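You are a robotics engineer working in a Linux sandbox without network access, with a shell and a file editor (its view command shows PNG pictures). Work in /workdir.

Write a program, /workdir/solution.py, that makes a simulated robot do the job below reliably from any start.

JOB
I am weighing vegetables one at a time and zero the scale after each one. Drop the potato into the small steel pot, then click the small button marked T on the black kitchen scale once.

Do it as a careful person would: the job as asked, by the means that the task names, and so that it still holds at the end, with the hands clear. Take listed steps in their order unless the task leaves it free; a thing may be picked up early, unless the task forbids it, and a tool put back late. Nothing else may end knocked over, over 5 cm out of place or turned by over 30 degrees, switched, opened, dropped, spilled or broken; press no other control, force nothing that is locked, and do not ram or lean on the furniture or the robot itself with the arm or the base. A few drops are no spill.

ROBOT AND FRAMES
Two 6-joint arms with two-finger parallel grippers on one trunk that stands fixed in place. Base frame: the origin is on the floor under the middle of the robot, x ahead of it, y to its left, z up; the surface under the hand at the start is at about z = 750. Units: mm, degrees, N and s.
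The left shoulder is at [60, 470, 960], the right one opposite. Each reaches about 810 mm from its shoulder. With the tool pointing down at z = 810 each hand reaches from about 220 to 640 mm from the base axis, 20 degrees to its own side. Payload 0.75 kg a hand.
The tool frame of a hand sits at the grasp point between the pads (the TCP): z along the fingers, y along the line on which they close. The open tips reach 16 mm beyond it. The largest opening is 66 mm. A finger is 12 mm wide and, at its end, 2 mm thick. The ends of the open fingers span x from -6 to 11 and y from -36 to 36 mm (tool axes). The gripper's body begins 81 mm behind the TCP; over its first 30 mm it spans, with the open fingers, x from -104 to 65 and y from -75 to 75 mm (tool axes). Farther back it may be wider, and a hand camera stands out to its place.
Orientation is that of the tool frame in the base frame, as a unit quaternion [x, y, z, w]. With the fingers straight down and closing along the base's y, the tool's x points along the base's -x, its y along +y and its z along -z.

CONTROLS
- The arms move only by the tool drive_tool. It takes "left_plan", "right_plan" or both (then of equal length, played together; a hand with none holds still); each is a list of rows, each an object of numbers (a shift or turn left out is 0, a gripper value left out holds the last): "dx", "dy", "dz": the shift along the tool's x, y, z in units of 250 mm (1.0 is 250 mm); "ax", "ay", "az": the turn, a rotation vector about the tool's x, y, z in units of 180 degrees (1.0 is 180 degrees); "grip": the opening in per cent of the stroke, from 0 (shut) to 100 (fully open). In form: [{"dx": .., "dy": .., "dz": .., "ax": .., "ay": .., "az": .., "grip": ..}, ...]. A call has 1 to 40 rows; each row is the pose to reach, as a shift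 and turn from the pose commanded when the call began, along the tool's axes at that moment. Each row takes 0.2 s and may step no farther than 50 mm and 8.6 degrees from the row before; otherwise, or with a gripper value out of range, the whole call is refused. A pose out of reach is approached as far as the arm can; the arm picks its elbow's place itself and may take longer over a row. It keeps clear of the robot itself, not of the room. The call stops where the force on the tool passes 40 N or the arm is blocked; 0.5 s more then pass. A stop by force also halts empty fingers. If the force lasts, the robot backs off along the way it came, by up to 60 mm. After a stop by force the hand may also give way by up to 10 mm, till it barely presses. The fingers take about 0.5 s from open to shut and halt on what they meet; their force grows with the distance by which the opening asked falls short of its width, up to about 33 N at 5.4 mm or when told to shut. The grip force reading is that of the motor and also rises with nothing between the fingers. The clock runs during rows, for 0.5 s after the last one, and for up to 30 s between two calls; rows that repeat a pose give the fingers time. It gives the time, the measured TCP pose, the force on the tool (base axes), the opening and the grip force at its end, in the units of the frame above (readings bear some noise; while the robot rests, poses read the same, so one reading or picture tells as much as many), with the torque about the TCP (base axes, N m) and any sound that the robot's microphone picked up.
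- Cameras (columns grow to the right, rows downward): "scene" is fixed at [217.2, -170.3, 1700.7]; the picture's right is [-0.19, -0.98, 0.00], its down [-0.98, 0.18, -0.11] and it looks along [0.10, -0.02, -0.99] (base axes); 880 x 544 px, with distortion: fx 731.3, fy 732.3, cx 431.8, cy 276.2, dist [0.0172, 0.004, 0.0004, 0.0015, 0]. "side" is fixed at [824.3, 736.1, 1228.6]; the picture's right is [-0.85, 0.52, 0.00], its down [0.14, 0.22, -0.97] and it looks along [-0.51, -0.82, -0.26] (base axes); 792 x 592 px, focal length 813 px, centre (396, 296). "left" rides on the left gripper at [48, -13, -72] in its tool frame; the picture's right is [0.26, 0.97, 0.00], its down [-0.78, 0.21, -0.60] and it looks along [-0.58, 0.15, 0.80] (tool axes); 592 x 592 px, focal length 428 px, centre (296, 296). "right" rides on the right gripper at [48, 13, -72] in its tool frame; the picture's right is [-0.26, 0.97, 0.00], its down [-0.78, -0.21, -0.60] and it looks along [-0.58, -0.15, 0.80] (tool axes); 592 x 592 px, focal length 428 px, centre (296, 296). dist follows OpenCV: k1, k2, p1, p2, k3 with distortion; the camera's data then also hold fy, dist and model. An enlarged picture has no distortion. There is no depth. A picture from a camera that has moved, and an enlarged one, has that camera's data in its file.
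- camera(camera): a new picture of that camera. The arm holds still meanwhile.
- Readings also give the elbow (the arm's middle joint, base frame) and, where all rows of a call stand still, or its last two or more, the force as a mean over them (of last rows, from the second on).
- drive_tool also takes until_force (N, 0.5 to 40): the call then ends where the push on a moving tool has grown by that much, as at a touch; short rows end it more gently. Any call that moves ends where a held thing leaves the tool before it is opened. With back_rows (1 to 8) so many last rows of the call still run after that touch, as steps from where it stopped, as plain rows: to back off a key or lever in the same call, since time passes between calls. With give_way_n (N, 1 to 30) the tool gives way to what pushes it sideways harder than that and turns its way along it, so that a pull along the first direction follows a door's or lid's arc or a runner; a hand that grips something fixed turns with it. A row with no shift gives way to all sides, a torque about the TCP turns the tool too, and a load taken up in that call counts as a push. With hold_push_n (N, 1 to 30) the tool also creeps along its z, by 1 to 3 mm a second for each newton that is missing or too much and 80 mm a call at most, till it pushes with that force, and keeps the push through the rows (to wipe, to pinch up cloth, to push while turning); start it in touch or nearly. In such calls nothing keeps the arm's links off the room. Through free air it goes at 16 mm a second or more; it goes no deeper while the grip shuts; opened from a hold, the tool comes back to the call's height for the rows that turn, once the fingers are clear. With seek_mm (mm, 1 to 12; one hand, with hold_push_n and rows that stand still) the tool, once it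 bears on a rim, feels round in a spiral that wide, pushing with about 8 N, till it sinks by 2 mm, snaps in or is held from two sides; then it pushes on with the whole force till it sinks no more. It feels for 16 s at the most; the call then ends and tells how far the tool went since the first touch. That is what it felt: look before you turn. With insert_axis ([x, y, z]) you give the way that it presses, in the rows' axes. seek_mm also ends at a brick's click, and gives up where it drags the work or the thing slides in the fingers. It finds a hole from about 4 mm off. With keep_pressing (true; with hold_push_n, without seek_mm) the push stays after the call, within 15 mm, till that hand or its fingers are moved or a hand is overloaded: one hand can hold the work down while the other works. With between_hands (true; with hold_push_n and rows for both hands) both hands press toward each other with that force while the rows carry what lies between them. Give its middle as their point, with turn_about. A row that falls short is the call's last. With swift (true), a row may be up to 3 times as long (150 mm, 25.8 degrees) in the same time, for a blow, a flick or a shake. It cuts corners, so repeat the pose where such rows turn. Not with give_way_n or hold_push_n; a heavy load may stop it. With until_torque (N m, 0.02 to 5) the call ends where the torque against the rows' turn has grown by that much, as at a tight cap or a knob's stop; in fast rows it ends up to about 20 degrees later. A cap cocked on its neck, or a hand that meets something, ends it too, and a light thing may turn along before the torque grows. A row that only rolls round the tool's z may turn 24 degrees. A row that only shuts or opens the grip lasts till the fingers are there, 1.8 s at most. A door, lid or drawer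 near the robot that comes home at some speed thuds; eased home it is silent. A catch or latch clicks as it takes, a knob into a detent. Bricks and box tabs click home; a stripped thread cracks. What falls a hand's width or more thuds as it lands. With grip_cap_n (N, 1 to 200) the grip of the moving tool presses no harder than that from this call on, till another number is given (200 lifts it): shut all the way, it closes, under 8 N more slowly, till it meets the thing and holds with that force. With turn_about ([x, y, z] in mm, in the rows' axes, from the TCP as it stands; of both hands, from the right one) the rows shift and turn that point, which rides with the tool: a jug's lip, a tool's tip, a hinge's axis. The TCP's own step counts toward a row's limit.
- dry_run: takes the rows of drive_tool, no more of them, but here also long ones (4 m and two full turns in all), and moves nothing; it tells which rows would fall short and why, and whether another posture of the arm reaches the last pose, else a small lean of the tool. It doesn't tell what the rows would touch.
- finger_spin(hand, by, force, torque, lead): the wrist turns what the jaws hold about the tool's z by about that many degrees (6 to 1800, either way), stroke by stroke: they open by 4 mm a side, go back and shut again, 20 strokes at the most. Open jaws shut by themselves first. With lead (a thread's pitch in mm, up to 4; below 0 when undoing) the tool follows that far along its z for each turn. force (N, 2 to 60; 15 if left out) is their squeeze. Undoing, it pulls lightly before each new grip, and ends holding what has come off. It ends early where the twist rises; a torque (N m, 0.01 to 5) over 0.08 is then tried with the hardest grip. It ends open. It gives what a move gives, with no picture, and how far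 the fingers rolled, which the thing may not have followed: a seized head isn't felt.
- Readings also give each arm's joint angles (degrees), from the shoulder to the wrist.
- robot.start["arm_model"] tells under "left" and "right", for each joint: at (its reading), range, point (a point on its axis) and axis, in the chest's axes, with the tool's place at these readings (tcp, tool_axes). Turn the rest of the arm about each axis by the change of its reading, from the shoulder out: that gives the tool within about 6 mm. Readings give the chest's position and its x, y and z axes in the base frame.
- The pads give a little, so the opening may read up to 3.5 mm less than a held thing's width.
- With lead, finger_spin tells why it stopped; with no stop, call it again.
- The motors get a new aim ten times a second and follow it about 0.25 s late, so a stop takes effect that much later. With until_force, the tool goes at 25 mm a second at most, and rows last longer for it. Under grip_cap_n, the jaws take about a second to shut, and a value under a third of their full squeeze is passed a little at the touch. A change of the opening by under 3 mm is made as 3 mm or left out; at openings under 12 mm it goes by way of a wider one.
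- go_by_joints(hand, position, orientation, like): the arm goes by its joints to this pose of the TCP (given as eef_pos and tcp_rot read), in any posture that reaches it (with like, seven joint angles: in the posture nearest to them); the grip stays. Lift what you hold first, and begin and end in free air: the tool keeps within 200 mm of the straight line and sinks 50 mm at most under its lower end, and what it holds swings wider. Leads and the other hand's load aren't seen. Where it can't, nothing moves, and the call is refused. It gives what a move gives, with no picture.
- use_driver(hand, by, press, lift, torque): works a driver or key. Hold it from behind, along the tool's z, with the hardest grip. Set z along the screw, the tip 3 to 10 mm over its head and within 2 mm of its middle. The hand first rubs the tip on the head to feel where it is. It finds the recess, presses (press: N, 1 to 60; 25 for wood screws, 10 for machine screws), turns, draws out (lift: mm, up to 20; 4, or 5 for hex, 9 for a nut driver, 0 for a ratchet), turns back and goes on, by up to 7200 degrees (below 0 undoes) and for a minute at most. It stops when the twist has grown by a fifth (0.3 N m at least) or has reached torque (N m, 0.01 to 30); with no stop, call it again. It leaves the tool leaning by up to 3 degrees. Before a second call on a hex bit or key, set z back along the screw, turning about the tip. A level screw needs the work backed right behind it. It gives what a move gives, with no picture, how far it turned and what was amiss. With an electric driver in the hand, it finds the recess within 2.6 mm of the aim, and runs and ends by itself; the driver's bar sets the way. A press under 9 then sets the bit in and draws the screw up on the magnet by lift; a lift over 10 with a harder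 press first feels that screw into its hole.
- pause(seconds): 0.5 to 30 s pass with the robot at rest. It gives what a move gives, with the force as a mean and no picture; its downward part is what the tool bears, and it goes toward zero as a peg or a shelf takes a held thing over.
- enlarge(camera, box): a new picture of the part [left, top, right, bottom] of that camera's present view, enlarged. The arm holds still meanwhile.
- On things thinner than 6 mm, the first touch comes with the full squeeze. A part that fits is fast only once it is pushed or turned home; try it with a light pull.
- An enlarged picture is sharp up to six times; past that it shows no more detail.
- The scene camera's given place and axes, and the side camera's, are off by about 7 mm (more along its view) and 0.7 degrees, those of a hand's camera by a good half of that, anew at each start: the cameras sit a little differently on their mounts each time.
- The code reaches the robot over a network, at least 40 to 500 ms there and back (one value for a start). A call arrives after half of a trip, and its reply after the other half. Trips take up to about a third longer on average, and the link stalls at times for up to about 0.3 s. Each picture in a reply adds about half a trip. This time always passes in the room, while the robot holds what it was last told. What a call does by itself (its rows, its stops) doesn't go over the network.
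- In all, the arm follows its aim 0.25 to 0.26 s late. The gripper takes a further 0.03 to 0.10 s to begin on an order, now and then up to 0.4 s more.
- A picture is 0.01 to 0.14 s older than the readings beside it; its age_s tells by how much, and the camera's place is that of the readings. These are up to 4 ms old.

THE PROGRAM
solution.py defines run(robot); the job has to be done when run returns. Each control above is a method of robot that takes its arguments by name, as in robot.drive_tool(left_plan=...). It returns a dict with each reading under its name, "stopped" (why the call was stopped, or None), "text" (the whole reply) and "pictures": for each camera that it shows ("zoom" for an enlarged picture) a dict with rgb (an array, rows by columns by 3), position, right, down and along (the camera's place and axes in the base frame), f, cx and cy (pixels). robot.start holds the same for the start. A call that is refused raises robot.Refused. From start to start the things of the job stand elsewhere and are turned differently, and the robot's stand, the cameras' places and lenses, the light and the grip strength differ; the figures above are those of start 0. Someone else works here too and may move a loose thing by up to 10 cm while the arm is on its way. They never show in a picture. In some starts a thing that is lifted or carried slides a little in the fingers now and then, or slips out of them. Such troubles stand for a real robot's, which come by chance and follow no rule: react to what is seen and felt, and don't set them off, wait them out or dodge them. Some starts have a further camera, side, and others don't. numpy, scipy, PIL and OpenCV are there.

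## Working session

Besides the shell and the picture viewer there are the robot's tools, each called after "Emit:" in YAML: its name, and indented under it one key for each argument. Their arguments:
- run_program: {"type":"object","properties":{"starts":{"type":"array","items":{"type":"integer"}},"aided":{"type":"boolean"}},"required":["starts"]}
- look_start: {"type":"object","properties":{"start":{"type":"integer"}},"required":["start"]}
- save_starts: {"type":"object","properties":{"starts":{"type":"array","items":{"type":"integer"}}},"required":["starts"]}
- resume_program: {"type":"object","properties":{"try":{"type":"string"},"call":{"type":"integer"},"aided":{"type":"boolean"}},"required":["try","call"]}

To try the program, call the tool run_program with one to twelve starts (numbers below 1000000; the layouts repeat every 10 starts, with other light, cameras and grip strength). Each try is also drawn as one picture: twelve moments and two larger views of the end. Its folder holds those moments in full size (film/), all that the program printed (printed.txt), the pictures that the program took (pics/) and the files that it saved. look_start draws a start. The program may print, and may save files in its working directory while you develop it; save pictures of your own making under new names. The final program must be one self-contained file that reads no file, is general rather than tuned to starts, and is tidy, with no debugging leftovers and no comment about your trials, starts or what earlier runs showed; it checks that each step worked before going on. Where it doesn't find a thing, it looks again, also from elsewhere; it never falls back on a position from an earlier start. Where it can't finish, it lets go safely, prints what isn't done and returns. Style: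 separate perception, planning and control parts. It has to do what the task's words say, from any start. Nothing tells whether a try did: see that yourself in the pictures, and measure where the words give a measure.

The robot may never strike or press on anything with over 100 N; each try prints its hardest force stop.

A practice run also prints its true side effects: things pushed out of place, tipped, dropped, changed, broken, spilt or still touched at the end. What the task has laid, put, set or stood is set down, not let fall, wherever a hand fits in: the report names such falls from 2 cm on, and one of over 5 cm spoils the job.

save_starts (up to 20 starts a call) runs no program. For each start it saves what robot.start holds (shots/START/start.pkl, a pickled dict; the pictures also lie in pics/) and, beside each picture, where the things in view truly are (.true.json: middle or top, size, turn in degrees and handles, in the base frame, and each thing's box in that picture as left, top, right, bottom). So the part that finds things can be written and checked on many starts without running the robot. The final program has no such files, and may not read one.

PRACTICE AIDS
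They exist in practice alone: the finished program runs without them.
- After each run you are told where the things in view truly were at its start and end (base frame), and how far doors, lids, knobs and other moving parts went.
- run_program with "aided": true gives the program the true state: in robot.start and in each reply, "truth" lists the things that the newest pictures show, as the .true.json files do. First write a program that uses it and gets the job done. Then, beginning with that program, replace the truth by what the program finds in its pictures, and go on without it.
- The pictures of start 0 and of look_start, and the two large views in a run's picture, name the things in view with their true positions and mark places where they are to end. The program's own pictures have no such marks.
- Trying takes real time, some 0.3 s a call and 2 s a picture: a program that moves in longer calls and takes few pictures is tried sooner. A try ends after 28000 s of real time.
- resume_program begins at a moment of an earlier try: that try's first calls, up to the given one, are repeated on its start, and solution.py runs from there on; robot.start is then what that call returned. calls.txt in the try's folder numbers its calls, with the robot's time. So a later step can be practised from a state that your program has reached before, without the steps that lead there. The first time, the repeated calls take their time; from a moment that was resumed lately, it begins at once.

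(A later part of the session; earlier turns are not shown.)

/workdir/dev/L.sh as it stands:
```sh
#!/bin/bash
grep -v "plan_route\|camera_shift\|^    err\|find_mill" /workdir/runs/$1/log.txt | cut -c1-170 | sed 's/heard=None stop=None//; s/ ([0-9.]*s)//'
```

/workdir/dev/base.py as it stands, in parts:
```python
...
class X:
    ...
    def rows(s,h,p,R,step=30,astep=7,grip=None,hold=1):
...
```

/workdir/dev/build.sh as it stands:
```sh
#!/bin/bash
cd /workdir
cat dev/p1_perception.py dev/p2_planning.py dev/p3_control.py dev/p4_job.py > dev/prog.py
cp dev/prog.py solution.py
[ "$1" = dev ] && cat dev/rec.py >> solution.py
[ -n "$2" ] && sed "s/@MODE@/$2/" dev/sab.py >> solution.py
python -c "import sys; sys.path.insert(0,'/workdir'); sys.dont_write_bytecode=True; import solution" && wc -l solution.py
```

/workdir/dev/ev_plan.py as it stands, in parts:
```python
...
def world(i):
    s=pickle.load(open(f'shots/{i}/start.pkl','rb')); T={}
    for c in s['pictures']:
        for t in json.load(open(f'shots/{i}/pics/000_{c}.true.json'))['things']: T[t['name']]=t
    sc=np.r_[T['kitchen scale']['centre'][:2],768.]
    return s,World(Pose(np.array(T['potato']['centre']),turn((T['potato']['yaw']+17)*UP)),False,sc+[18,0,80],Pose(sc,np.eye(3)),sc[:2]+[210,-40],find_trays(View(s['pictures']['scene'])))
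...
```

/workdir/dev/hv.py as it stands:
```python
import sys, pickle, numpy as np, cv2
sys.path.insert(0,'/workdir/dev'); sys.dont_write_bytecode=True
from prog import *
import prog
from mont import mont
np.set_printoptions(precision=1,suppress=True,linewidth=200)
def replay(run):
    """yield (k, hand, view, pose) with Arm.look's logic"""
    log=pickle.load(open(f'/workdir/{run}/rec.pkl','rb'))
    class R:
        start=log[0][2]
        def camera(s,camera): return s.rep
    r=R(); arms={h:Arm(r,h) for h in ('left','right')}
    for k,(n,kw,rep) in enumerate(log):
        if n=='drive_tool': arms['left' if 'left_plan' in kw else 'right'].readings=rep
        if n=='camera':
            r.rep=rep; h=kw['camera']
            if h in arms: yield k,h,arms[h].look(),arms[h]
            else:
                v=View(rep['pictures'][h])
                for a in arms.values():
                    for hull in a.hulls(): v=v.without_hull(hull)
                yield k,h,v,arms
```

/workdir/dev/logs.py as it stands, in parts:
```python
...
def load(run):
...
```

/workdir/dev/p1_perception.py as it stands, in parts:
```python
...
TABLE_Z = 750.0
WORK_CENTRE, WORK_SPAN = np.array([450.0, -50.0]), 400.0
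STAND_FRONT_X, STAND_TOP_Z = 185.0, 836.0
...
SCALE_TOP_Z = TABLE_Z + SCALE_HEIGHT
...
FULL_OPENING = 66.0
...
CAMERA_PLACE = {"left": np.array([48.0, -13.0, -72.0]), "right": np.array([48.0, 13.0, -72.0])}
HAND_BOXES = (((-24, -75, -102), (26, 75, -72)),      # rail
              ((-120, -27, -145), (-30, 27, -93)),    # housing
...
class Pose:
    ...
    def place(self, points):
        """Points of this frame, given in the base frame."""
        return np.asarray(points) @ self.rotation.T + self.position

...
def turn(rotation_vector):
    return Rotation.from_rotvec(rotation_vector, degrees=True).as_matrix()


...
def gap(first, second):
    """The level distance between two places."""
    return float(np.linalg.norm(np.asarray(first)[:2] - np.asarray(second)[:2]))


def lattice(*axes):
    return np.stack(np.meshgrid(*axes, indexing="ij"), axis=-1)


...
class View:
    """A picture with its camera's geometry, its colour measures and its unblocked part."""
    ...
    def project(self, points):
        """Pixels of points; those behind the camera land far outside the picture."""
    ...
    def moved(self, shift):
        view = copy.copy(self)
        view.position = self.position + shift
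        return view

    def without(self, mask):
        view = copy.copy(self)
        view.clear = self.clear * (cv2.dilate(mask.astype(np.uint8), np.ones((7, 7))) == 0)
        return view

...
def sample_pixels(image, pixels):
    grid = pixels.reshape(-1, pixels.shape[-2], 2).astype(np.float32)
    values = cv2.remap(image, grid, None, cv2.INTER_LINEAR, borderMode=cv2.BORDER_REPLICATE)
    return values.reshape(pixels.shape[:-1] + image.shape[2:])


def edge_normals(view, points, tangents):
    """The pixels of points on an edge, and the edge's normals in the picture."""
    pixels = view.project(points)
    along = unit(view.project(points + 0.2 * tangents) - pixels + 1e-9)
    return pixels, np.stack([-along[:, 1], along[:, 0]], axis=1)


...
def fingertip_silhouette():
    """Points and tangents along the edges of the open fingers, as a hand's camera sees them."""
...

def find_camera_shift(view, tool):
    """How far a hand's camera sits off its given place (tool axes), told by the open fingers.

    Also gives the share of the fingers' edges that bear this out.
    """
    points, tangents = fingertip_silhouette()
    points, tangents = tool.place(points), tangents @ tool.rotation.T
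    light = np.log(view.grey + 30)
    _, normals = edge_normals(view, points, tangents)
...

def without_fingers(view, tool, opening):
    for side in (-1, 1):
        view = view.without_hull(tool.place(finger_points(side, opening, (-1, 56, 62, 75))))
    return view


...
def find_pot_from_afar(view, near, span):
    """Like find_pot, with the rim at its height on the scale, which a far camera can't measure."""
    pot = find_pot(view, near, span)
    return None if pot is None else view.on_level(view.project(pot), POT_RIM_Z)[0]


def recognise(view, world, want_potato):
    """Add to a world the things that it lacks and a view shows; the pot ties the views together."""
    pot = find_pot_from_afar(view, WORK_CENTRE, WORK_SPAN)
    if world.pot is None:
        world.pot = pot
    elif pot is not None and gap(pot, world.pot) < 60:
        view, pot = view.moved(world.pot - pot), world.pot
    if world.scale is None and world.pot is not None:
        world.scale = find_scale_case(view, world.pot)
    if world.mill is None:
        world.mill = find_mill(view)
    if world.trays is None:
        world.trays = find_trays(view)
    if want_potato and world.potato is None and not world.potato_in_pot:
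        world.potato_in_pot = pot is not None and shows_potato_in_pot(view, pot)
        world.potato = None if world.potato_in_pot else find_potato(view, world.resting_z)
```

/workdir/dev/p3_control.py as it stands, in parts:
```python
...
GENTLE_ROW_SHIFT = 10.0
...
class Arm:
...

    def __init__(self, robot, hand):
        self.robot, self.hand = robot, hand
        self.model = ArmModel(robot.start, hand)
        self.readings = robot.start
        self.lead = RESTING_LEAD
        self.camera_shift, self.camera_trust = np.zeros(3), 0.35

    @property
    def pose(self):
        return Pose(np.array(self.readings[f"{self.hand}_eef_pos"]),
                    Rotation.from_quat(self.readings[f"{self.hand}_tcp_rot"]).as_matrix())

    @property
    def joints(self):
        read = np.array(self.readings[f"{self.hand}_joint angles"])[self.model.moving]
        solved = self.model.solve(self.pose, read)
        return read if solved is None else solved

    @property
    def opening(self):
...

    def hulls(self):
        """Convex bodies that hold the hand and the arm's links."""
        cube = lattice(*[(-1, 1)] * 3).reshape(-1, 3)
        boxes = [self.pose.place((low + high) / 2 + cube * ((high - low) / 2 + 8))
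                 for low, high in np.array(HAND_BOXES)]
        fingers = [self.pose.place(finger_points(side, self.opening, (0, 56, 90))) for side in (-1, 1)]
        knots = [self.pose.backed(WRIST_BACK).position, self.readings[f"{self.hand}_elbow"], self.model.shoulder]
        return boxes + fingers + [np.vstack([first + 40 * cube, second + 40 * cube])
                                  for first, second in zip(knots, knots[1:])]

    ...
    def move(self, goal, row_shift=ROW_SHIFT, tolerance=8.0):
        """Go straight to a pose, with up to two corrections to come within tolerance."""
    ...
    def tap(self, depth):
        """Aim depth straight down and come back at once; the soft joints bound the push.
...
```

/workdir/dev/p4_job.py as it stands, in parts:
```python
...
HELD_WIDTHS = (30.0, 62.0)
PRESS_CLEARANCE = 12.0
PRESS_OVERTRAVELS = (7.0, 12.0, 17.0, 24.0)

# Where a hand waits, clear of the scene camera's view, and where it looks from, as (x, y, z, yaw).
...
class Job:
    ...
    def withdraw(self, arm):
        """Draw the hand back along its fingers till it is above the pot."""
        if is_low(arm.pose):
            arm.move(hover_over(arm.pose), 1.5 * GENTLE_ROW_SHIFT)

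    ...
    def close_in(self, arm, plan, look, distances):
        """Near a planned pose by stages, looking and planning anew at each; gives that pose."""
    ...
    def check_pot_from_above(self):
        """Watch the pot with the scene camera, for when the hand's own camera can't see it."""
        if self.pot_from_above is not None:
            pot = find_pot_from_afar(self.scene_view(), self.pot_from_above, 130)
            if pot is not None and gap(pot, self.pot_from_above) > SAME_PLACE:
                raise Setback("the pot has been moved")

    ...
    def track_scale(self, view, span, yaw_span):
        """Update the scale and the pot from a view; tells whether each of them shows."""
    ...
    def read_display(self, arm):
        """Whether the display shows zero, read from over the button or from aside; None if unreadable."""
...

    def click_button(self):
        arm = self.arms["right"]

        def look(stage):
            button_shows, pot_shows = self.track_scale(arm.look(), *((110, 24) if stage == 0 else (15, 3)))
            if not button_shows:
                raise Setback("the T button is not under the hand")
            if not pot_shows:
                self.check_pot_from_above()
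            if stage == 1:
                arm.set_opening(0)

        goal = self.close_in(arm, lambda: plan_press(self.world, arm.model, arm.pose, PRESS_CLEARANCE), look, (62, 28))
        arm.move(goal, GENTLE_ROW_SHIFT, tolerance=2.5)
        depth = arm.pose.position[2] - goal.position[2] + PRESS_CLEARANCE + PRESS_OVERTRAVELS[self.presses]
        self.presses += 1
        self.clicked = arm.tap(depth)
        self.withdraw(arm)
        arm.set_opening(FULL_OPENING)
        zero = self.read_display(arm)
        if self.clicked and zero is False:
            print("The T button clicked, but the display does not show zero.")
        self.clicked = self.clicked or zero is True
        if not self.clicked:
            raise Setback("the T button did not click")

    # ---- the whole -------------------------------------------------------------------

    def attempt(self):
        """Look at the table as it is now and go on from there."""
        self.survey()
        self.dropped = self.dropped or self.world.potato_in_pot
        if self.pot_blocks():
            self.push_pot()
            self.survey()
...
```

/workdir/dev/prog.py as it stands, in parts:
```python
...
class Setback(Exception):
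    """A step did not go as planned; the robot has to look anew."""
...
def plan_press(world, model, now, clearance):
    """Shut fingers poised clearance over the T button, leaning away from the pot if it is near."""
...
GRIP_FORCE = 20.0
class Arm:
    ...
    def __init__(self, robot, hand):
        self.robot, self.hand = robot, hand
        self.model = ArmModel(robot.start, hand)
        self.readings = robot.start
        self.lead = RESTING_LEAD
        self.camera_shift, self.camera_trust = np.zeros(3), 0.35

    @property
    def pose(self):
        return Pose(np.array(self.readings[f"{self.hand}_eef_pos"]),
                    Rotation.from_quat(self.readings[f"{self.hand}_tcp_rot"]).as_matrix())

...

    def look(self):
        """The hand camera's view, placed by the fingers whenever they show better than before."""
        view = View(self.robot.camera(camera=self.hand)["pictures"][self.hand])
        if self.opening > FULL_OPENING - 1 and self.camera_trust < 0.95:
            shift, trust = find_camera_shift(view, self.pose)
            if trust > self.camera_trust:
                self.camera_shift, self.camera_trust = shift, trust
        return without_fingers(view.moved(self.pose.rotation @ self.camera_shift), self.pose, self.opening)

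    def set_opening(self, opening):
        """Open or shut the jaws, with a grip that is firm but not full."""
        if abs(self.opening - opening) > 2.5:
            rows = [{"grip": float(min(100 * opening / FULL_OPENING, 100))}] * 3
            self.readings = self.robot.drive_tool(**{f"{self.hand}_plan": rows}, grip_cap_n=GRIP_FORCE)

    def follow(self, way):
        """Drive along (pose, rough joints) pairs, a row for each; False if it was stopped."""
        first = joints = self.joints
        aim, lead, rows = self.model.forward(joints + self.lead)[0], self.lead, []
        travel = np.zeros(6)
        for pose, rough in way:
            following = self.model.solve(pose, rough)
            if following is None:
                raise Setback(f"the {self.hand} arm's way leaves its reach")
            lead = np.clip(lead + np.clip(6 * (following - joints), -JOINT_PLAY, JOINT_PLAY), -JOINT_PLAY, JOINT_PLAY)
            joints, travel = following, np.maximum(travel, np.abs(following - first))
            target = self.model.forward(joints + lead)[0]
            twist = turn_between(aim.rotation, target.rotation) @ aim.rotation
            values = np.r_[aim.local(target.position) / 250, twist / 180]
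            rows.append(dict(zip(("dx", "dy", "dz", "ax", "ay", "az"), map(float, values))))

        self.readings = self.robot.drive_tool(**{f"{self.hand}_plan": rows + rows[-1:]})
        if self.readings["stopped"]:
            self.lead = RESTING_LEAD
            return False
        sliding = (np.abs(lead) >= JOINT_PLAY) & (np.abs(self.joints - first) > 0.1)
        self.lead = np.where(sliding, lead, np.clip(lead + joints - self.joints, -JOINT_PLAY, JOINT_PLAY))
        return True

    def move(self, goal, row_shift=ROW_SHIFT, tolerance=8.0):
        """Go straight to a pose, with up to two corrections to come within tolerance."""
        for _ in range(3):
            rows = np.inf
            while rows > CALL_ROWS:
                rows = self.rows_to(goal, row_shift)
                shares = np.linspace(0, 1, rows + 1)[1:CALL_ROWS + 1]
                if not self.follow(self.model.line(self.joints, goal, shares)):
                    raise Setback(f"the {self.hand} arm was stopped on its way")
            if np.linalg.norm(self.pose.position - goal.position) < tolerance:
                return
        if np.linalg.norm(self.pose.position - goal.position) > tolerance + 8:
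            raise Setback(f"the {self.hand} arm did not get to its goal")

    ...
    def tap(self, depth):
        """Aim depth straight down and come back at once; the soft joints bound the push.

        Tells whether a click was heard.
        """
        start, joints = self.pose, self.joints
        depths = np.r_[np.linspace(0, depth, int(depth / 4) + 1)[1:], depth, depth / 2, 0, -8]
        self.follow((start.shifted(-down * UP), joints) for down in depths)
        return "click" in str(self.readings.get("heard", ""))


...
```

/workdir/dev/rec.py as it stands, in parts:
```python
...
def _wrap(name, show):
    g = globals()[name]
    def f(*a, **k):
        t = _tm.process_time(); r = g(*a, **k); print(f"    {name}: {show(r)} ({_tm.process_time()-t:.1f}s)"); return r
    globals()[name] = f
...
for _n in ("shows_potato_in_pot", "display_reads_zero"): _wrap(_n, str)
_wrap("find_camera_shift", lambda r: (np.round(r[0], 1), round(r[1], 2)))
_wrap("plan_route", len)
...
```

```bash
cd /workdir; cp dev/prog.py dev/old.py; python - <<'E'
p='dev/p1_perception.py'; s=open(p).read()
a=s.index("def find_camera_shift(view, tool):"); b=s.index("def without_fingers(view, tool, opening):")
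new='''def find_mount_error(view, tool, brightest):
    """How far a hand's camera sits off its given pose, told by the open fingers.

    brightest is the pixelwise maximum of the camera's pictures, in which the fingers stay
    dark while all that passes behind them turns bright. Gives the error, as View.remounted
    takes it, and the share of the fingers' edges that bear it out.
    """
    points, tangents = fingertip_silhouette()
    points, tangents = tool.place(points), tangents @ tool.rotation.T
    light = np.log(brightest + 30)
    _, normals = edge_normals(view, points, tangents)

    sideways = np.arange(-15.0, 15.1, 1.25)
    shifts = lattice(sideways, sideways, np.arange(-27.0, 27.1, 1.5)).reshape(-1, 3)
    pixels = view.project(points - (shifts @ view.axes)[:, None])
    contrast = sample_pixels(light, pixels + 4 * normals) - sample_pixels(light, pixels - 4 * normals)
    error = np.r_[shifts[np.clip(contrast, -0.8, 0.8).mean(axis=1).argmax()], np.zeros(3)]

    for reach in (8, 5, 3):
        steps = np.arange(-reach, reach + 0.1, 0.25)
        probes = view.remounted(error).project(points)[:, None] + steps[:, None] * normals[:, None]
        profile = sample_pixels(light, probes)
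        rise = profile[:, 4:] - profile[:, :-4]
        edges = probes[np.arange(len(points)), rise.argmax(axis=1) + 2]
        marked = rise.max(axis=1) > 0.05

        def misses(trial):
            across = ((view.remounted(trial).project(points) - edges) * normals).sum(axis=1)
            return np.r_[across * marked, trial / MOUNT_DOUBT]

        fit = least_squares(misses, error, loss="soft_l1")
        error = fit.x
    return error, float(np.mean(marked & (np.abs(fit.fun[:len(points)]) < 1.2)))


class Mount:
    """A hand camera's true seat on the hand, learnt from its pictures of the open fingers."""

    def __init__(self, view, tool):
        self.view, self.tool = view, tool
        self.brightest = np.zeros_like(view.grey)
        self.error, self.trust = np.zeros(6), 0.5

    def learn(self, view):
        self.brightest = np.maximum(self.brightest, view.grey)
        error, trust = find_mount_error(self.view, self.tool, self.brightest)
        if trust > self.trust - 0.05:
            self.error, self.trust = error, max(trust, self.trust)


'''
s=s[:a]+new+s[b:]
s=s.replace('''    def without(self, mask):
''','''    def remounted(self, error):
        """This view with its camera shifted along (error[:3]) and turned about (error[3:]) its own axes."""
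        view = self.moved(error[:3] @ self.axes)
        view.axes = turn(error[3:]).T @ self.axes
        return view

    def without(self, mask):
''')
s=s.replace('''HAND_BOXES = (''','''MOUNT_DOUBT = np.array([6.0, 6.0, 12.0, 0.6, 0.6, 0.6])
HAND_BOXES = (''',1)
s=s.replace('''    if world.pot is None:
        world.pot = pot
    elif pot is not None and gap(pot, world.pot) < 60:
        view, pot = view.moved(world.pot - pot), world.pot
    if world.scale is None and world.pot is not None:
''','''    if pot is not None and world.pot is not None and gap(pot, world.pot) < 60:
        view, pot = view.moved(world.pot - pot), world.pot
    elif pot is not None and world.scale is None:
        world.pot = pot
    if world.scale is None and world.pot is not None:
''')
s=s.replace("pot = find_pot_from_afar(view, WORK_CENTRE, WORK_SPAN)","pot = find_pot_from_afar(view, WORK_CENTRE, POT_SPAN)")
s=s.replace("WORK_CENTRE, WORK_SPAN = np.array([450.0, -50.0]), 400.0","WORK_CENTRE, WORK_SPAN, POT_SPAN = np.array([450.0, -50.0]), 400.0, 310.0")
s=s.replace('''    """Add to a world the things that it lacks and a view shows; the pot ties the views together."""''',
'''    """Add to a world the things that it lacks and a view shows.

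    The pot ties the views together; it counts as sure once the scale is found with it.
    """''')
open(p,'w').write(s)

p='dev/p3_control.py'; s=open(p).read()
s=s.replace('''        self.camera_shift, self.camera_trust = np.zeros(3), 0.35
''','''        self.heard_click = False
        self.mount = Mount(View(robot.start["pictures"][hand]), self.pose)
        self.learn_mount(self.mount.view)
''')
a=s.index("    def look(self):"); b=s.index("    def set_opening(self, opening):")
s=s[:a]+'''    def learn_mount(self, view):
        if self.opening > FULL_OPENING - 1:
            self.mount.learn(view)

    def look(self):
        """The hand camera's view from its true seat, with the fingers blocked out."""
        view = View(self.robot.camera(camera=self.hand)["pictures"][self.hand])
        self.learn_mount(view)
        return without_fingers(view.remounted(self.mount.error), self.pose, self.opening)

    def drive(self, rows, **options):
        self.readings = self.robot.drive_tool(**{f"{self.hand}_plan": rows}, **options)
        self.heard_click = self.heard_click or "click" in str(self.readings.get("heard"))

'''+s[b:]
s=s.replace('''            rows = [{"grip": float(min(100 * opening / FULL_OPENING, 100))}] * 3
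            self.readings = self.robot.drive_tool(**{f"{self.hand}_plan": rows}, grip_cap_n=GRIP_FORCE)
''','''            self.drive([{"grip": float(min(100 * opening / FULL_OPENING, 100))}] * 3, grip_cap_n=GRIP_FORCE)
''')
s=s.replace('''        self.readings = self.robot.drive_tool(**{f"{self.hand}_plan": rows + rows[-1:]})
''','''        self.drive(rows + rows[-1:])
''')
s=s.replace('''        """Go straight to a pose, with up to two corrections to come within tolerance."""
        for _ in range(3):
''','''        """Go straight to a pose, with up to two corrections to come within tolerance; none after a click."""
        for _ in range(3):
''')
s=s.replace('''            if np.linalg.norm(self.pose.position - goal.position) < tolerance:
                return
''','''            if np.linalg.norm(self.pose.position - goal.position) < tolerance or self.heard_click:
                return
''')
s=s.replace('''        """Aim depth straight down and come back at once; the soft joints bound the push.

        Tells whether a click was heard.
        """
''','''        """Aim depth straight down and come back at once; the soft joints bound the push."""
''')
s=s.replace('''        return "click" in str(self.readings.get("heard", ""))
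''','')
open(p,'w').write(s)
E
grep -n "clicked" dev/p4_job.py
```

```text
35:        self.pushed = self.dropped = self.clicked = False
100:            return potato_known and found.pot is not None and (found.scale is not None or self.clicked)
298:        self.clicked = arm.tap(depth)
302:        if self.clicked and zero is False:
303:            print("The T button clicked, but the display does not show zero.")
304:        self.clicked = self.clicked or zero is True
305:        if not self.clicked:
329:            if self.clicked or self.presses == len(PRESS_OVERTRAVELS):
348:    elif not job.clicked:
349:        print("Not done: the potato is in the pot, but the T button is not clicked.")
351:        print("Done: the potato is in the pot and the T button was clicked once.")
```

```bash
cd /workdir; python - <<'E'
p='dev/p3_control.py'; s=open(p).read()
s=s.replace("        self.heard_click = False\n","        self.clicks = 0\n")
s=s.replace('''        self.heard_click = self.heard_click or "click" in str(self.readings.get("heard"))
''','''        self.clicks += self.just_clicked
''')
s=s.replace("or self.heard_click:","or self.just_clicked:")
s=s.replace('''    def hulls(self):''','''    @property
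    def just_clicked(self):
        return "click" in str(self.readings.get("heard"))

    def hulls(self):''')
open(p,'w').write(s)

p='dev/p4_job.py'; s=open(p).read()
s=s.replace("found.pot is not None and (found.scale is not None or self.clicked)","found.scale is not None")
a=s.index("    def click_button(self):"); b=s.index("    # ---- the whole ---")
s=s[:a]+'''    def press(self, arm):
        """Line the shut fingers up over the T button and tap it, each time a little deeper."""
        def look(stage):
            button_shows, pot_shows = self.track_scale(arm.look(), *((110, 24) if stage == 0 else (15, 3)))
            if not button_shows:
                raise Setback("the T button is not under the hand")
            if self.world.scale.position[2] < SCALE_TOP_Z - HEIGHT_LEEWAY:
                self.world.scale.position[2] = SCALE_TOP_Z - HEIGHT_LEEWAY
            if not pot_shows:
                self.check_pot_from_above()
            if stage == 1:
                arm.set_opening(0)

        goal = self.close_in(arm, lambda: plan_press(self.world, arm.model, arm.pose, PRESS_CLEARANCE), look, (62, 28))
        arm.move(goal, GENTLE_ROW_SHIFT, tolerance=2.5)
        if not arm.just_clicked:
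            depth = arm.pose.position[2] - goal.position[2] + PRESS_CLEARANCE + PRESS_OVERTRAVELS[self.presses]
            self.presses += 1
            arm.tap(depth)

    def click_button(self):
        """Any click on the way to the button counts, so that it is never pressed a second time."""
        arm = self.arms["right"]
        earlier_clicks = arm.clicks
        try:
            self.press(arm)
        finally:
            self.clicked = arm.clicks > earlier_clicks
        self.withdraw(arm)
        arm.set_opening(FULL_OPENING)
        zero = self.read_display(arm)
        if self.clicked and zero is False:
            print("The T button clicked, but the display does not show zero.")
        self.clicked = self.clicked or zero is True
        if not self.clicked:
            raise Setback("the T button did not click")

'''+s[b:]
s=s.replace('''            if self.world.scale.position[2] < SCALE_TOP_Z - HEIGHT_LEEWAY:
                self.world.scale.position[2] = SCALE_TOP_Z - HEIGHT_LEEWAY
''','''            self.world.scale.position[2] = max(self.world.scale.position[2], LOWEST_SCALE_TOP_Z)
''')
s=s.replace("PRESS_CLEARANCE = 12.0\n","PRESS_CLEARANCE = 12.0\nLOWEST_SCALE_TOP_Z = SCALE_TOP_Z - 7.0\n")
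open(p,'w').write(s)
p='dev/rec.py'; s=open(p).read()
s=s.replace('_wrap("find_camera_shift"','_wrap("find_mount_error"')
open(p,'w').write(s)
p='dev/L.sh'; s=open(p).read(); open(p,'w').write(s.replace("camera_shift","camera_shift\\|mount_error"))
E
dev/build.sh dev
cat > /tmp/seq.py <<'E'
import sys,glob,time; sys.path.insert(0,'/workdir/dev'); sys.dont_write_bytecode=True
from hv import *
worst=[]
for fn in sorted(glob.glob('/tmp/fing/*.pkl')):
    run,D=pickle.load(open(fn,'rb'))
    for h in D:
        V=[View(dict(p,rgb=cv2.imdecode(p['rgb'],1))) for k,o,p in D[h]]
        m=Mount(V[0],Pose(np.zeros(3),np.eye(3))); E=[];T=[]
        t=time.time()
        for v in V: m.learn(v); E.append(m.error); T.append(m.trust)
        t=(time.time()-t)/len(V)
        d=[np.linalg.norm(e[:3]-E[-1][:3]) for e in E]
        if min(T)<0.9 or max(d)>1.5: print(fn[10:],h,len(V),D[h][0][1],E[-1],'d',np.array(d),'trust',np.round(T,2)*100)
        worst.append((min(T),max(d),t))
print(len(worst),np.percentile(worst,[0,10,50,90,100],axis=0))
E
python /tmp/seq.py
```

```text
1544 solution.py
1.pkl right 1 66.0 [ 0.9  3.8  0.6  0.2  0.2 -0. ] d [0.] trust [73.]
14.pkl left 1 65.9 [-0.4  1.   3.1 -0.7  0.2 -0.3] d [0.] trust [89.]
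14.pkl right 1 65.9 [-1.1 -0.9 -3.2  0.1  0.1 -0.4] d [0.] trust [77.]
15.pkl left 1 65.9 [-4.7  0.7 -0.1 -0.4  0.2 -0.1] d [0.] trust [86.]
16.pkl right 1 66.0 [ 4.8 -3.9 -5.4  0.4  0.1  0.4] d [0.] trust [78.]
17.pkl left 1 66.0 [ 1.5 -1.4 -0.3 -0.  -0.1  0. ] d [0.] trust [88.]
18.pkl left 1 66.1 [-1.3 -4.2  5.6  0.2 -0.1  0. ] d [0.] trust [86.]
19.pkl left 1 66.0 [ 1.1  0.1  1.3 -0.2  0.2 -0.4] d [0.] trust [89.]
2.pkl right 1 65.9 [ 0.5  0.8  6.4 -0.   0.1 -0.1] d [0.] trust [80.]
20.pkl left 10 66.1 [ 3.3 -7.8  5.3 -0.   0.2  0.4] d [0.4 0.1 0.  0.1 0.1 0.1 0.  0.  0.1 0. ] trust [ 86. 100. 100. 100. 100. 100. 100. 100. 100. 100.]
21.pkl left 1 66.0 [-2.5 -6.1 -3.  -0.2 -0.2  0.6] d [0.] trust [88.]
22.pkl right 8 66.0 [ 1.3  0.2 -4.1  0.3  0.3  0. ] d [0.6 0.3 0.3 0.2 0.2 0.4 0.1 0. ] trust [ 89.  97. 100. 100. 100. 100. 100. 100.]
25.pkl left 10 65.9 [ 5.5 -8.8  3.1 -0.   0.2  0.3] d [0.4 0.1 0.1 0.1 0.1 0.  0.1 0.  0.  0. ] trust [ 81.  98. 100. 100. 100. 100. 100. 100. 100. 100.]
25.pkl right 10 65.9 [ 3.3  0.3 -5.9  0.2  0.1 -0.5] d [8.7 0.2 0.2 0.1 0.3 0.3 0.2 0.2 0.1 0. ] trust [ 77. 100. 100. 100. 100. 100. 100. 100. 100. 100.]
26.pkl left 1 65.9 [ 0.7 -2.3  3.3  0.   0.1 -0.2] d [0.] trust [86.]
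29.pkl right 9 66.0 [ 2.  -1.1  6.  -0.  -0.1  0. ] d [0.1 0.3 0.1 0.1 0.1 0.1 0.1 0.1 0. ] trust [ 89.  98. 100. 100. 100. 100. 100. 100. 100.]
30.pkl left 1 66.0 [-1.3  2.9  0.9  0.5  0.3 -0.5] d [0.] trust [66.]
34.pkl left 1 66.1 [ 2.1 -4.4  6.3  0.2 -0.1  0.1] d [0.] trust [84.]
35.pkl left 6 65.9 [ 1.9 -1.3 -4.1  0.2 -0.   0.1] d [0.2 0.1 0.2 0.2 0.1 0. ] trust [ 72.  97. 100. 100. 100. 100.]
36.pkl left 1 65.9 [-1.5  3.   0.7 -0.  -0.2 -0.3] d [0.] trust [80.]
38.pkl right 10 65.9 [ 1.2  0.2 -1.9 -0.1 -0.1 -0.2] d [0.5 0.4 0.5 0.5 0.3 0.2 0.1 0.1 0.  0. ] trust [ 89. 100. 100. 100. 100. 100. 100. 100. 100. 100.]
39.pkl left 1 65.9 [-4.4  1.6 -4.2 -0.1 -0.1  0.2] d [0.] trust [88.]
4.pkl left 1 66.0 [ 0.8 -3.3  2.3  0.2  0.8  0.1] d [0.] trust [80.]
40.pkl right 10 65.9 [-0.1  0.3 -7.8  0.1 -0.  -0.2] d [0.4 0.2 0.2 0.2 0.2 0.3 0.1 0.  0.  0. ] trust [ 89. 100. 100. 100. 100. 100. 100. 100. 100. 100.]
41.pkl left 1 66.0 [-0.1  1.1 -6.   0.2  0.   0. ] d [0.] trust [89.]
41.pkl right 10 66.0 [ 0.5 -5.5 -9.   0.3  0.6 -0.2] d [0.7 0.7 0.6 0.6 0.6 0.6 0.3 0.3 0.3 0. ] trust [ 86. 100. 100. 100. 100. 100. 100. 100. 100. 100.]
43.pkl right 10 66.0 [-0.9 -2.8 -7.4  0.2 -0.1 -0.3] d [0.3 0.  0.4 0.2 0.3 0.3 0.1 0.1 0.2 0. ] trust [ 77. 100. 100. 100. 100. 100. 100. 100. 100. 100.]
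44.pkl left 7 66.0 [-1.9  4.   0.8  0.4 -0.1  0.6] d [0.6 0.9 0.9 1.  0.8 0.1 0. ] trust [ 73.  89.  89.  91.  98. 100. 100.]
46.pkl left 1 65.9 [ 2.  -2.8 -3.8  0.2  0.4 -0.4] d [0.] trust [84.]
48.pkl left 1 66.1 [-1.3 -1.8 -0.4  0.   0.4 -0.3] d [0.] trust [83.]
48.pkl right 10 66.1 [ 1.3 -6.1 -2.2 -0.2 -0.2 -0.2] d [0.6 0.3 0.5 0.4 0.3 0.3 0.2 0.2 0.2 0. ] trust [ 83.  98. 100. 100. 100. 100. 100. 100. 100. 100.]
5.pkl left 7 65.9 [ 1.  -1.5 -2.3  0.1 -0.   0.1] d [0.3 0.3 0.1 0.  0.1 0.1 0. ] trust [ 86.  98. 100. 100. 100. 100. 100.]
5.pkl right 9 65.9 [ 0.1 -1.3  6.6  0.1 -0.3  0.1] d [0.5 0.5 0.6 0.6 0.6 0.2 0.3 0.2 0. ] trust [ 84.  97. 100. 100. 100. 100. 100. 100. 100.]
50.pkl left 1 65.9 [ 6.2 -1.5 -6.4 -0.1  0.2 -0.2] d [0.] trust [70.]
6.pkl left 1 66.0 [-0.5 -1.4  1.3  0.1 -0.3  0. ] d [0.] trust [86.]
9.pkl left 1 66.1 [-2.9  3.5  3.9  0.1 -0.3 -0.1] d [0.] trust [84.]
104 [[0.7 0.  0.1]
 [0.8 0.  0.1]
 [0.9 0.  0.2]
 [1.  0.5 0.2]
 [1.  8.7 0.3]]
```

```bash
cd /workdir; dev/build.sh dev blind
```

```text
1607 solution.py
```

Emit:
run_program:
  starts: [51,47]

```text
start 51: the program ran to its end; ended at 98 s after 54 calls; force stops 0; side effects: none; picture: runs/016_start51/film.png
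truly, at the start (base frame, mm): potato middle [278.0, 43.0, 772.0], turned 5.0 degrees; small steel pot middle [388.0, -110.0, 808.0], turned -90.0 degrees; kitchen scale tare button middle [284.0, -165.0, 769.0], slid to -0.0 (shut 0.0, open 2.0); spice mill crank middle [516.0, -150.0, 909.0], turned to 0.0 degrees (shut 0.0, open 360.0); kitchen scale middle [370.0, -110.0, 759.0], turned -90.0 degrees; box spice mill middle [580.0, -150.0, 816.0], turned 180.0 degrees; spice mill drawer middle [580.0, -128.0, 774.0], slid to 0.0 (shut 0.0, open 70.0); steel plate middle [480.0, -390.0, 762.0], turned 102.0 degrees
truly, at the end (base frame, mm): potato middle [386.0, -110.0, 794.0], turned 12.0 degrees; small steel pot middle [388.0, -110.0, 808.0], turned -90.0 degrees; kitchen scale tare button middle [284.0, -165.0, 769.0], slid to -0.0 (shut 0.0, open 2.0); spice mill crank middle [516.0, -150.0, 909.0], turned to 0.0 degrees (shut 0.0, open 360.0); steel plate middle [480.0, -390.0, 762.0], turned 102.0 degrees; steel bowl middle [530.0, -440.0, 773.0], turned 157.0 degrees; kitchen scale middle [370.0, -110.0, 759.0], turned -90.0 degrees; box spice mill middle [580.0, -150.0, 816.0], turned 180.0 degrees
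truly, parts that move: kitchen scale tare button slides from 0 (shut) to 2 (open) mm: -0 at the start, -0 to -0 on the way, -0 at the end; spice mill crank turns from 0 (shut) to 360 (open) degrees: 0 at the start, 0 to 0 on the way, 0 at the end; spice mill drawer slides from 0 (shut) to 70 (open) mm: 0 at the start, 0 to 0 on the way, 0 at the end
Looking again: the potato is off its expected place.
Done: the potato is in the pot and the T button was clicked once.

start 47: the program ran to its end; ended at 157 s after 87 calls; force stops 0; side effects: none; picture: runs/016_start47/film.png
truly, at the start (base frame, mm): potato middle [488.0, 56.0, 772.0], turned 8.0 degrees; small steel pot middle [438.0, -110.0, 808.0], turned -90.0 degrees; kitchen scale tare button middle [334.0, -165.0, 769.0], slid to -0.0 (shut 0.0, open 2.0); spice mill crank middle [566.0, -150.0, 909.0], turned to 0.0 degrees (shut 0.0, open 360.0); kitchen scale middle [420.0, -110.0, 759.0], turned -90.0 degrees; spice mill drawer middle [630.0, -128.0, 774.0], slid to 0.0 (shut 0.0, open 70.0); box spice mill middle [630.0, -150.0, 816.0], turned 180.0 degrees
truly, at the end (base frame, mm): potato middle [428.0, -100.0, 795.0], turned 29.0 degrees; small steel pot middle [442.0, -111.0, 808.0], turned -91.0 degrees; kitchen scale tare button middle [334.0, -165.0, 769.0], slid to -0.0 (shut 0.0, open 2.0); spice mill crank middle [566.0, -150.0, 909.0], turned to 0.0 degrees (shut 0.0, open 360.0); steel plate middle [530.0, -390.0, 762.0], turned 102.0 degrees; steel bowl middle [580.0, -440.0, 773.0], turned 157.0 degrees; kitchen scale middle [420.0, -110.0, 759.0], turned -90.0 degrees
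truly, parts that move: kitchen scale tare button slides from 0 (shut) to 2 (open) mm: -0 at the start, -0 to -0 on the way, -0 at the end; spice mill crank turns from 0 (shut) to 360 (open) degrees: 0 at the start, 0 to 0 on the way, 0 at the end; spice mill drawer slides from 0 (shut) to 70 (open) mm: 0 at the start, 0 to 0 on the way, 0 at the end
Looking again: the potato is off its expected place.
Done: the potato is in the pot and the T button was clicked once.
```

```bash
cd /workdir; grep -c heard=click runs/016*/log.txt; dev/L.sh 016_start47 | awk '/plan_release/{f=1} f' | head -60 | cut -c1-140; dev/L.sh 016_start47 | grep -B22 -m1 plan_release | cut -c1-140
```

```text
runs/016_start47/log.txt:1
runs/016_start51/log.txt:1
    plan_release: [447.8 -83.  828. ] yaw 50 lean 0 roll 0 cost 2.4
  [62] t=120.6 right rows=10 pos=[447.7, -83.1, 939.0] F=[-21.9, -20.4, -8.0] open=49.0 
  [63] camera {'camera': 'right'}
    find_pot: [ 448.5 -115.6  847.5]
    plan_release: [ 451.  -112.7  827.5] yaw 50 lean 0 roll 0 cost 1.5
  [64] t=122.2 right rows=3 pos=[449.7, -111.1, 923.9] F=[21.9, 21.7, 0.6] open=49.0 
  [65] t=123.4 right rows=3 pos=[450.8, -115.2, 934.4] F=[22.3, 20.6, 0.8] open=49.0 
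  [66] camera {'camera': 'right'}
    find_pot: [ 446.6 -115.6  844.2]
    plan_release: [ 449.1 -112.7  824.2] yaw 50 lean 0 roll 0 cost 1.5
  [67] t=125.2 right rows=4 pos=[448.6, -112.4, 918.7] F=[2.1, 1.9, 5.3] open=49.0 
  [68] t=126.4 right rows=3 pos=[448.3, -113.1, 914.0] F=[-18.1, -17.1, -4.3] open=49.0 
  [69] camera {'camera': 'right'}
    find_pot: [ 445.8 -113.7  844.6]
    plan_release: [ 448.2 -110.8  824.6] yaw 50 lean 0 roll 0 cost 1.5
  [70] t=129.3 right rows=10 pos=[448.6, -109.9, 823.9] F=[4.2, 3.3, 5.1] open=49.0 
  [71] t=130.5 right rows=3 pos=[447.9, -109.6, 823.4] F=[-3.9, -5.6, 4.1] open=56.9 
  [72] t=132.9 right rows=9 pos=[448.6, -109.1, 927.5] F=[-1.2, 0.0, -8.9] open=56.9 
  [73] t=134.3 right rows=3 pos=[448.8, -108.8, 928.1] F=[4.4, 4.4, -6.5] open=65.9 
  [74] camera {'camera': 'right'}
    find_pot: [ 449.4 -115.3  845. ]
    shows_potato_in_pot: True
    plan_press: [ 348.3 -150.9  799.5] yaw 20 lean 15 roll -1 cost 2.0
  [75] t=137.7 right rows=10 pos=[313.6, -161.3, 938.1] F=[10.6, 13.6, -0.6] open=65.9 
  [76] camera {'camera': 'right'}
    find_pot: [444.  -98.4 853. ]
    find_scale: [ 427.2 -102.5  768.3] yaw 5.5
    plan_press: [ 349.9 -164.3  800.1] yaw 20 lean 10 roll -1 cost 0.7
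  [77] t=141.0 right rows=10 pos=[341.0, -166.7, 863.0] F=[-9.6, -9.5, 2.3] open=65.9 
  [78] camera {'camera': 'right'}
    find_pot: [436.3 -96.1 849.7]
    find_scale: [ 418.9 -100.   766.1] yaw 6.6
  [79] t=143.2 right rows=3 pos=[341.8, -165.9, 863.0] F=[-5.0, -6.0, 3.1] open=0.0 
    plan_press: [ 342.7 -163.2  797.9] yaw 20 lean 10 roll -1 cost 0.5
  [80] t=144.8 right rows=5 pos=[335.7, -166.0, 825.4] F=[2.9, 2.1, 7.1] open=0.0 
  [81] camera {'camera': 'right'}
    find_pot: None
    find_scale: [413.4 -95.5 767.6] yaw 7.8
    plan_press: [ 338.6 -160.3  799.4] yaw 20 lean 10 roll -1 cost 0.5
  [82] t=146.5 right rows=4 pos=[339.6, -160.2, 799.8] F=[-7.6, -10.5, 5.3] open=0.0 
  [83] t=148.9 right rows=9 pos=[338.9, -160.7, 804.5] F=[1.3, -0.3, -10.0] open=0.0 heard=click stop=None
  [84] t=151.6 right rows=10 pos=[317.5, -166.8, 933.1] F=[1.0, -0.7, -10.0] open=0.0 
  [85] t=153.2 right rows=3 pos=[317.3, -165.7, 935.1] F=[1.0, -0.4, -8.9] open=65.9 
  [86] camera {'camera': 'right'}
    find_pot: [444.  -99.4 851.6]
    find_scale: [ 426.3 -103.3  767.8] yaw 5.8
    display_reads_zero: True
  [87] t=156.6 right rows=11 pos=[329.3, -381.0, 1049.8] F=[0.0, 1.6, -8.9] open=65.9 
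Done: the potato is in the pot and the T button was clicked once.
  [51] camera {'camera': 'right'}
    find_potato: [297.   19.5 772.2] yaw 31.9
    find_pot: None
    plan_grasp: [299.5  21.7 776.6] yaw 33 lean 10 roll -7 cost 1.9
  [52] t=105.7 right rows=10 pos=[286.1, 27.0, 857.4] F=[1.0, 4.8, 5.4] open=65.9 
  [53] t=106.9 right rows=3 pos=[286.7, 25.6, 850.6] F=[-1.0, -0.6, 4.8] open=65.9 
  [54] camera {'camera': 'right'}
    find_potato: [289.   21.1 772.4] yaw 33.8
    find_pot: None
    plan_grasp: [291.4  23.5 776.9] yaw 35 lean 10 roll -8 cost 2.0
  [55] t=109.3 right rows=6 pos=[286.6, 23.8, 809.4] F=[0.0, -2.0, 4.5] open=65.9 
  [56] camera {'camera': 'right'}
    find_potato: [285.8  23.5 772.1] yaw 36.7
    find_pot: None
    plan_grasp: [288.2  25.9 776.6] yaw 35 lean 10 roll -8 cost 1.9
  [57] t=111.4 right rows=5 pos=[287.9, 26.2, 778.7] F=[-6.1, -15.6, 3.9] open=65.9 
  [58] camera {'camera': 'right'}
    find_potato: [283.1  25.1 771.9] yaw 38.8
    plan_grasp: [285.5  27.5 776.4] yaw 35 lean 10 roll -8 cost 1.9
  [59] t=113.2 right rows=3 pos=[288.4, 27.0, 778.6] F=[-4.9, -7.8, 6.2] open=49.0 
  [60] t=116.2 right rows=12 pos=[262.5, 32.5, 922.0] F=[-0.3, 0.0, -9.7] open=49.0 
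  [61] t=117.4 right rows=3 pos=[260.5, 33.6, 933.2] F=[11.3, 30.9, 1.1] open=49.0 
    plan_release: [447.8 -83.  828. ] yaw 50 lean 0 roll 0 cost 2.4
```

```bash
cd /workdir; dev/build.sh dev; cat > dev/S.sh <<'E'
#!/bin/bash
# one line for each run: clicks, stops, last display reading, measured scale height, lowest calibration trust
for d in /workdir/runs/$1*; do f=$d/log.txt
echo "$(basename $d) clicks=$(grep -c heard=click $f) other=$(grep -o 'heard=[a-z]*' $f | grep -v 'click\|heard=$' | tr '\n' ' ') stops=$(grep -c 'stop=stop' $f) $(grep display_reads $f | tail -1 | cut -c5-28) z=$(grep 'find_scale: \[' $f | awk '{gsub(/[\[\]]/," "); printf "%d ",$4}') trust=$(grep mount_error $f | tail -n +3 | sed 's/.*), \([0-9.]*\)).*/\1/' | sort -n | head -1) looks=$(grep -c camera $f)"
done
E
chmod +x dev/S.sh; dev/S.sh 016
```

```text
1544 solution.py
016_start47 clicks=1 other= stops=0 display_reads_zero: True z=768 766 767 767  trust=1.0 looks=28
016_start51 clicks=1 other= stops=0 display_reads_zero: True z=767 766 766 766  trust=1.0 looks=18
```

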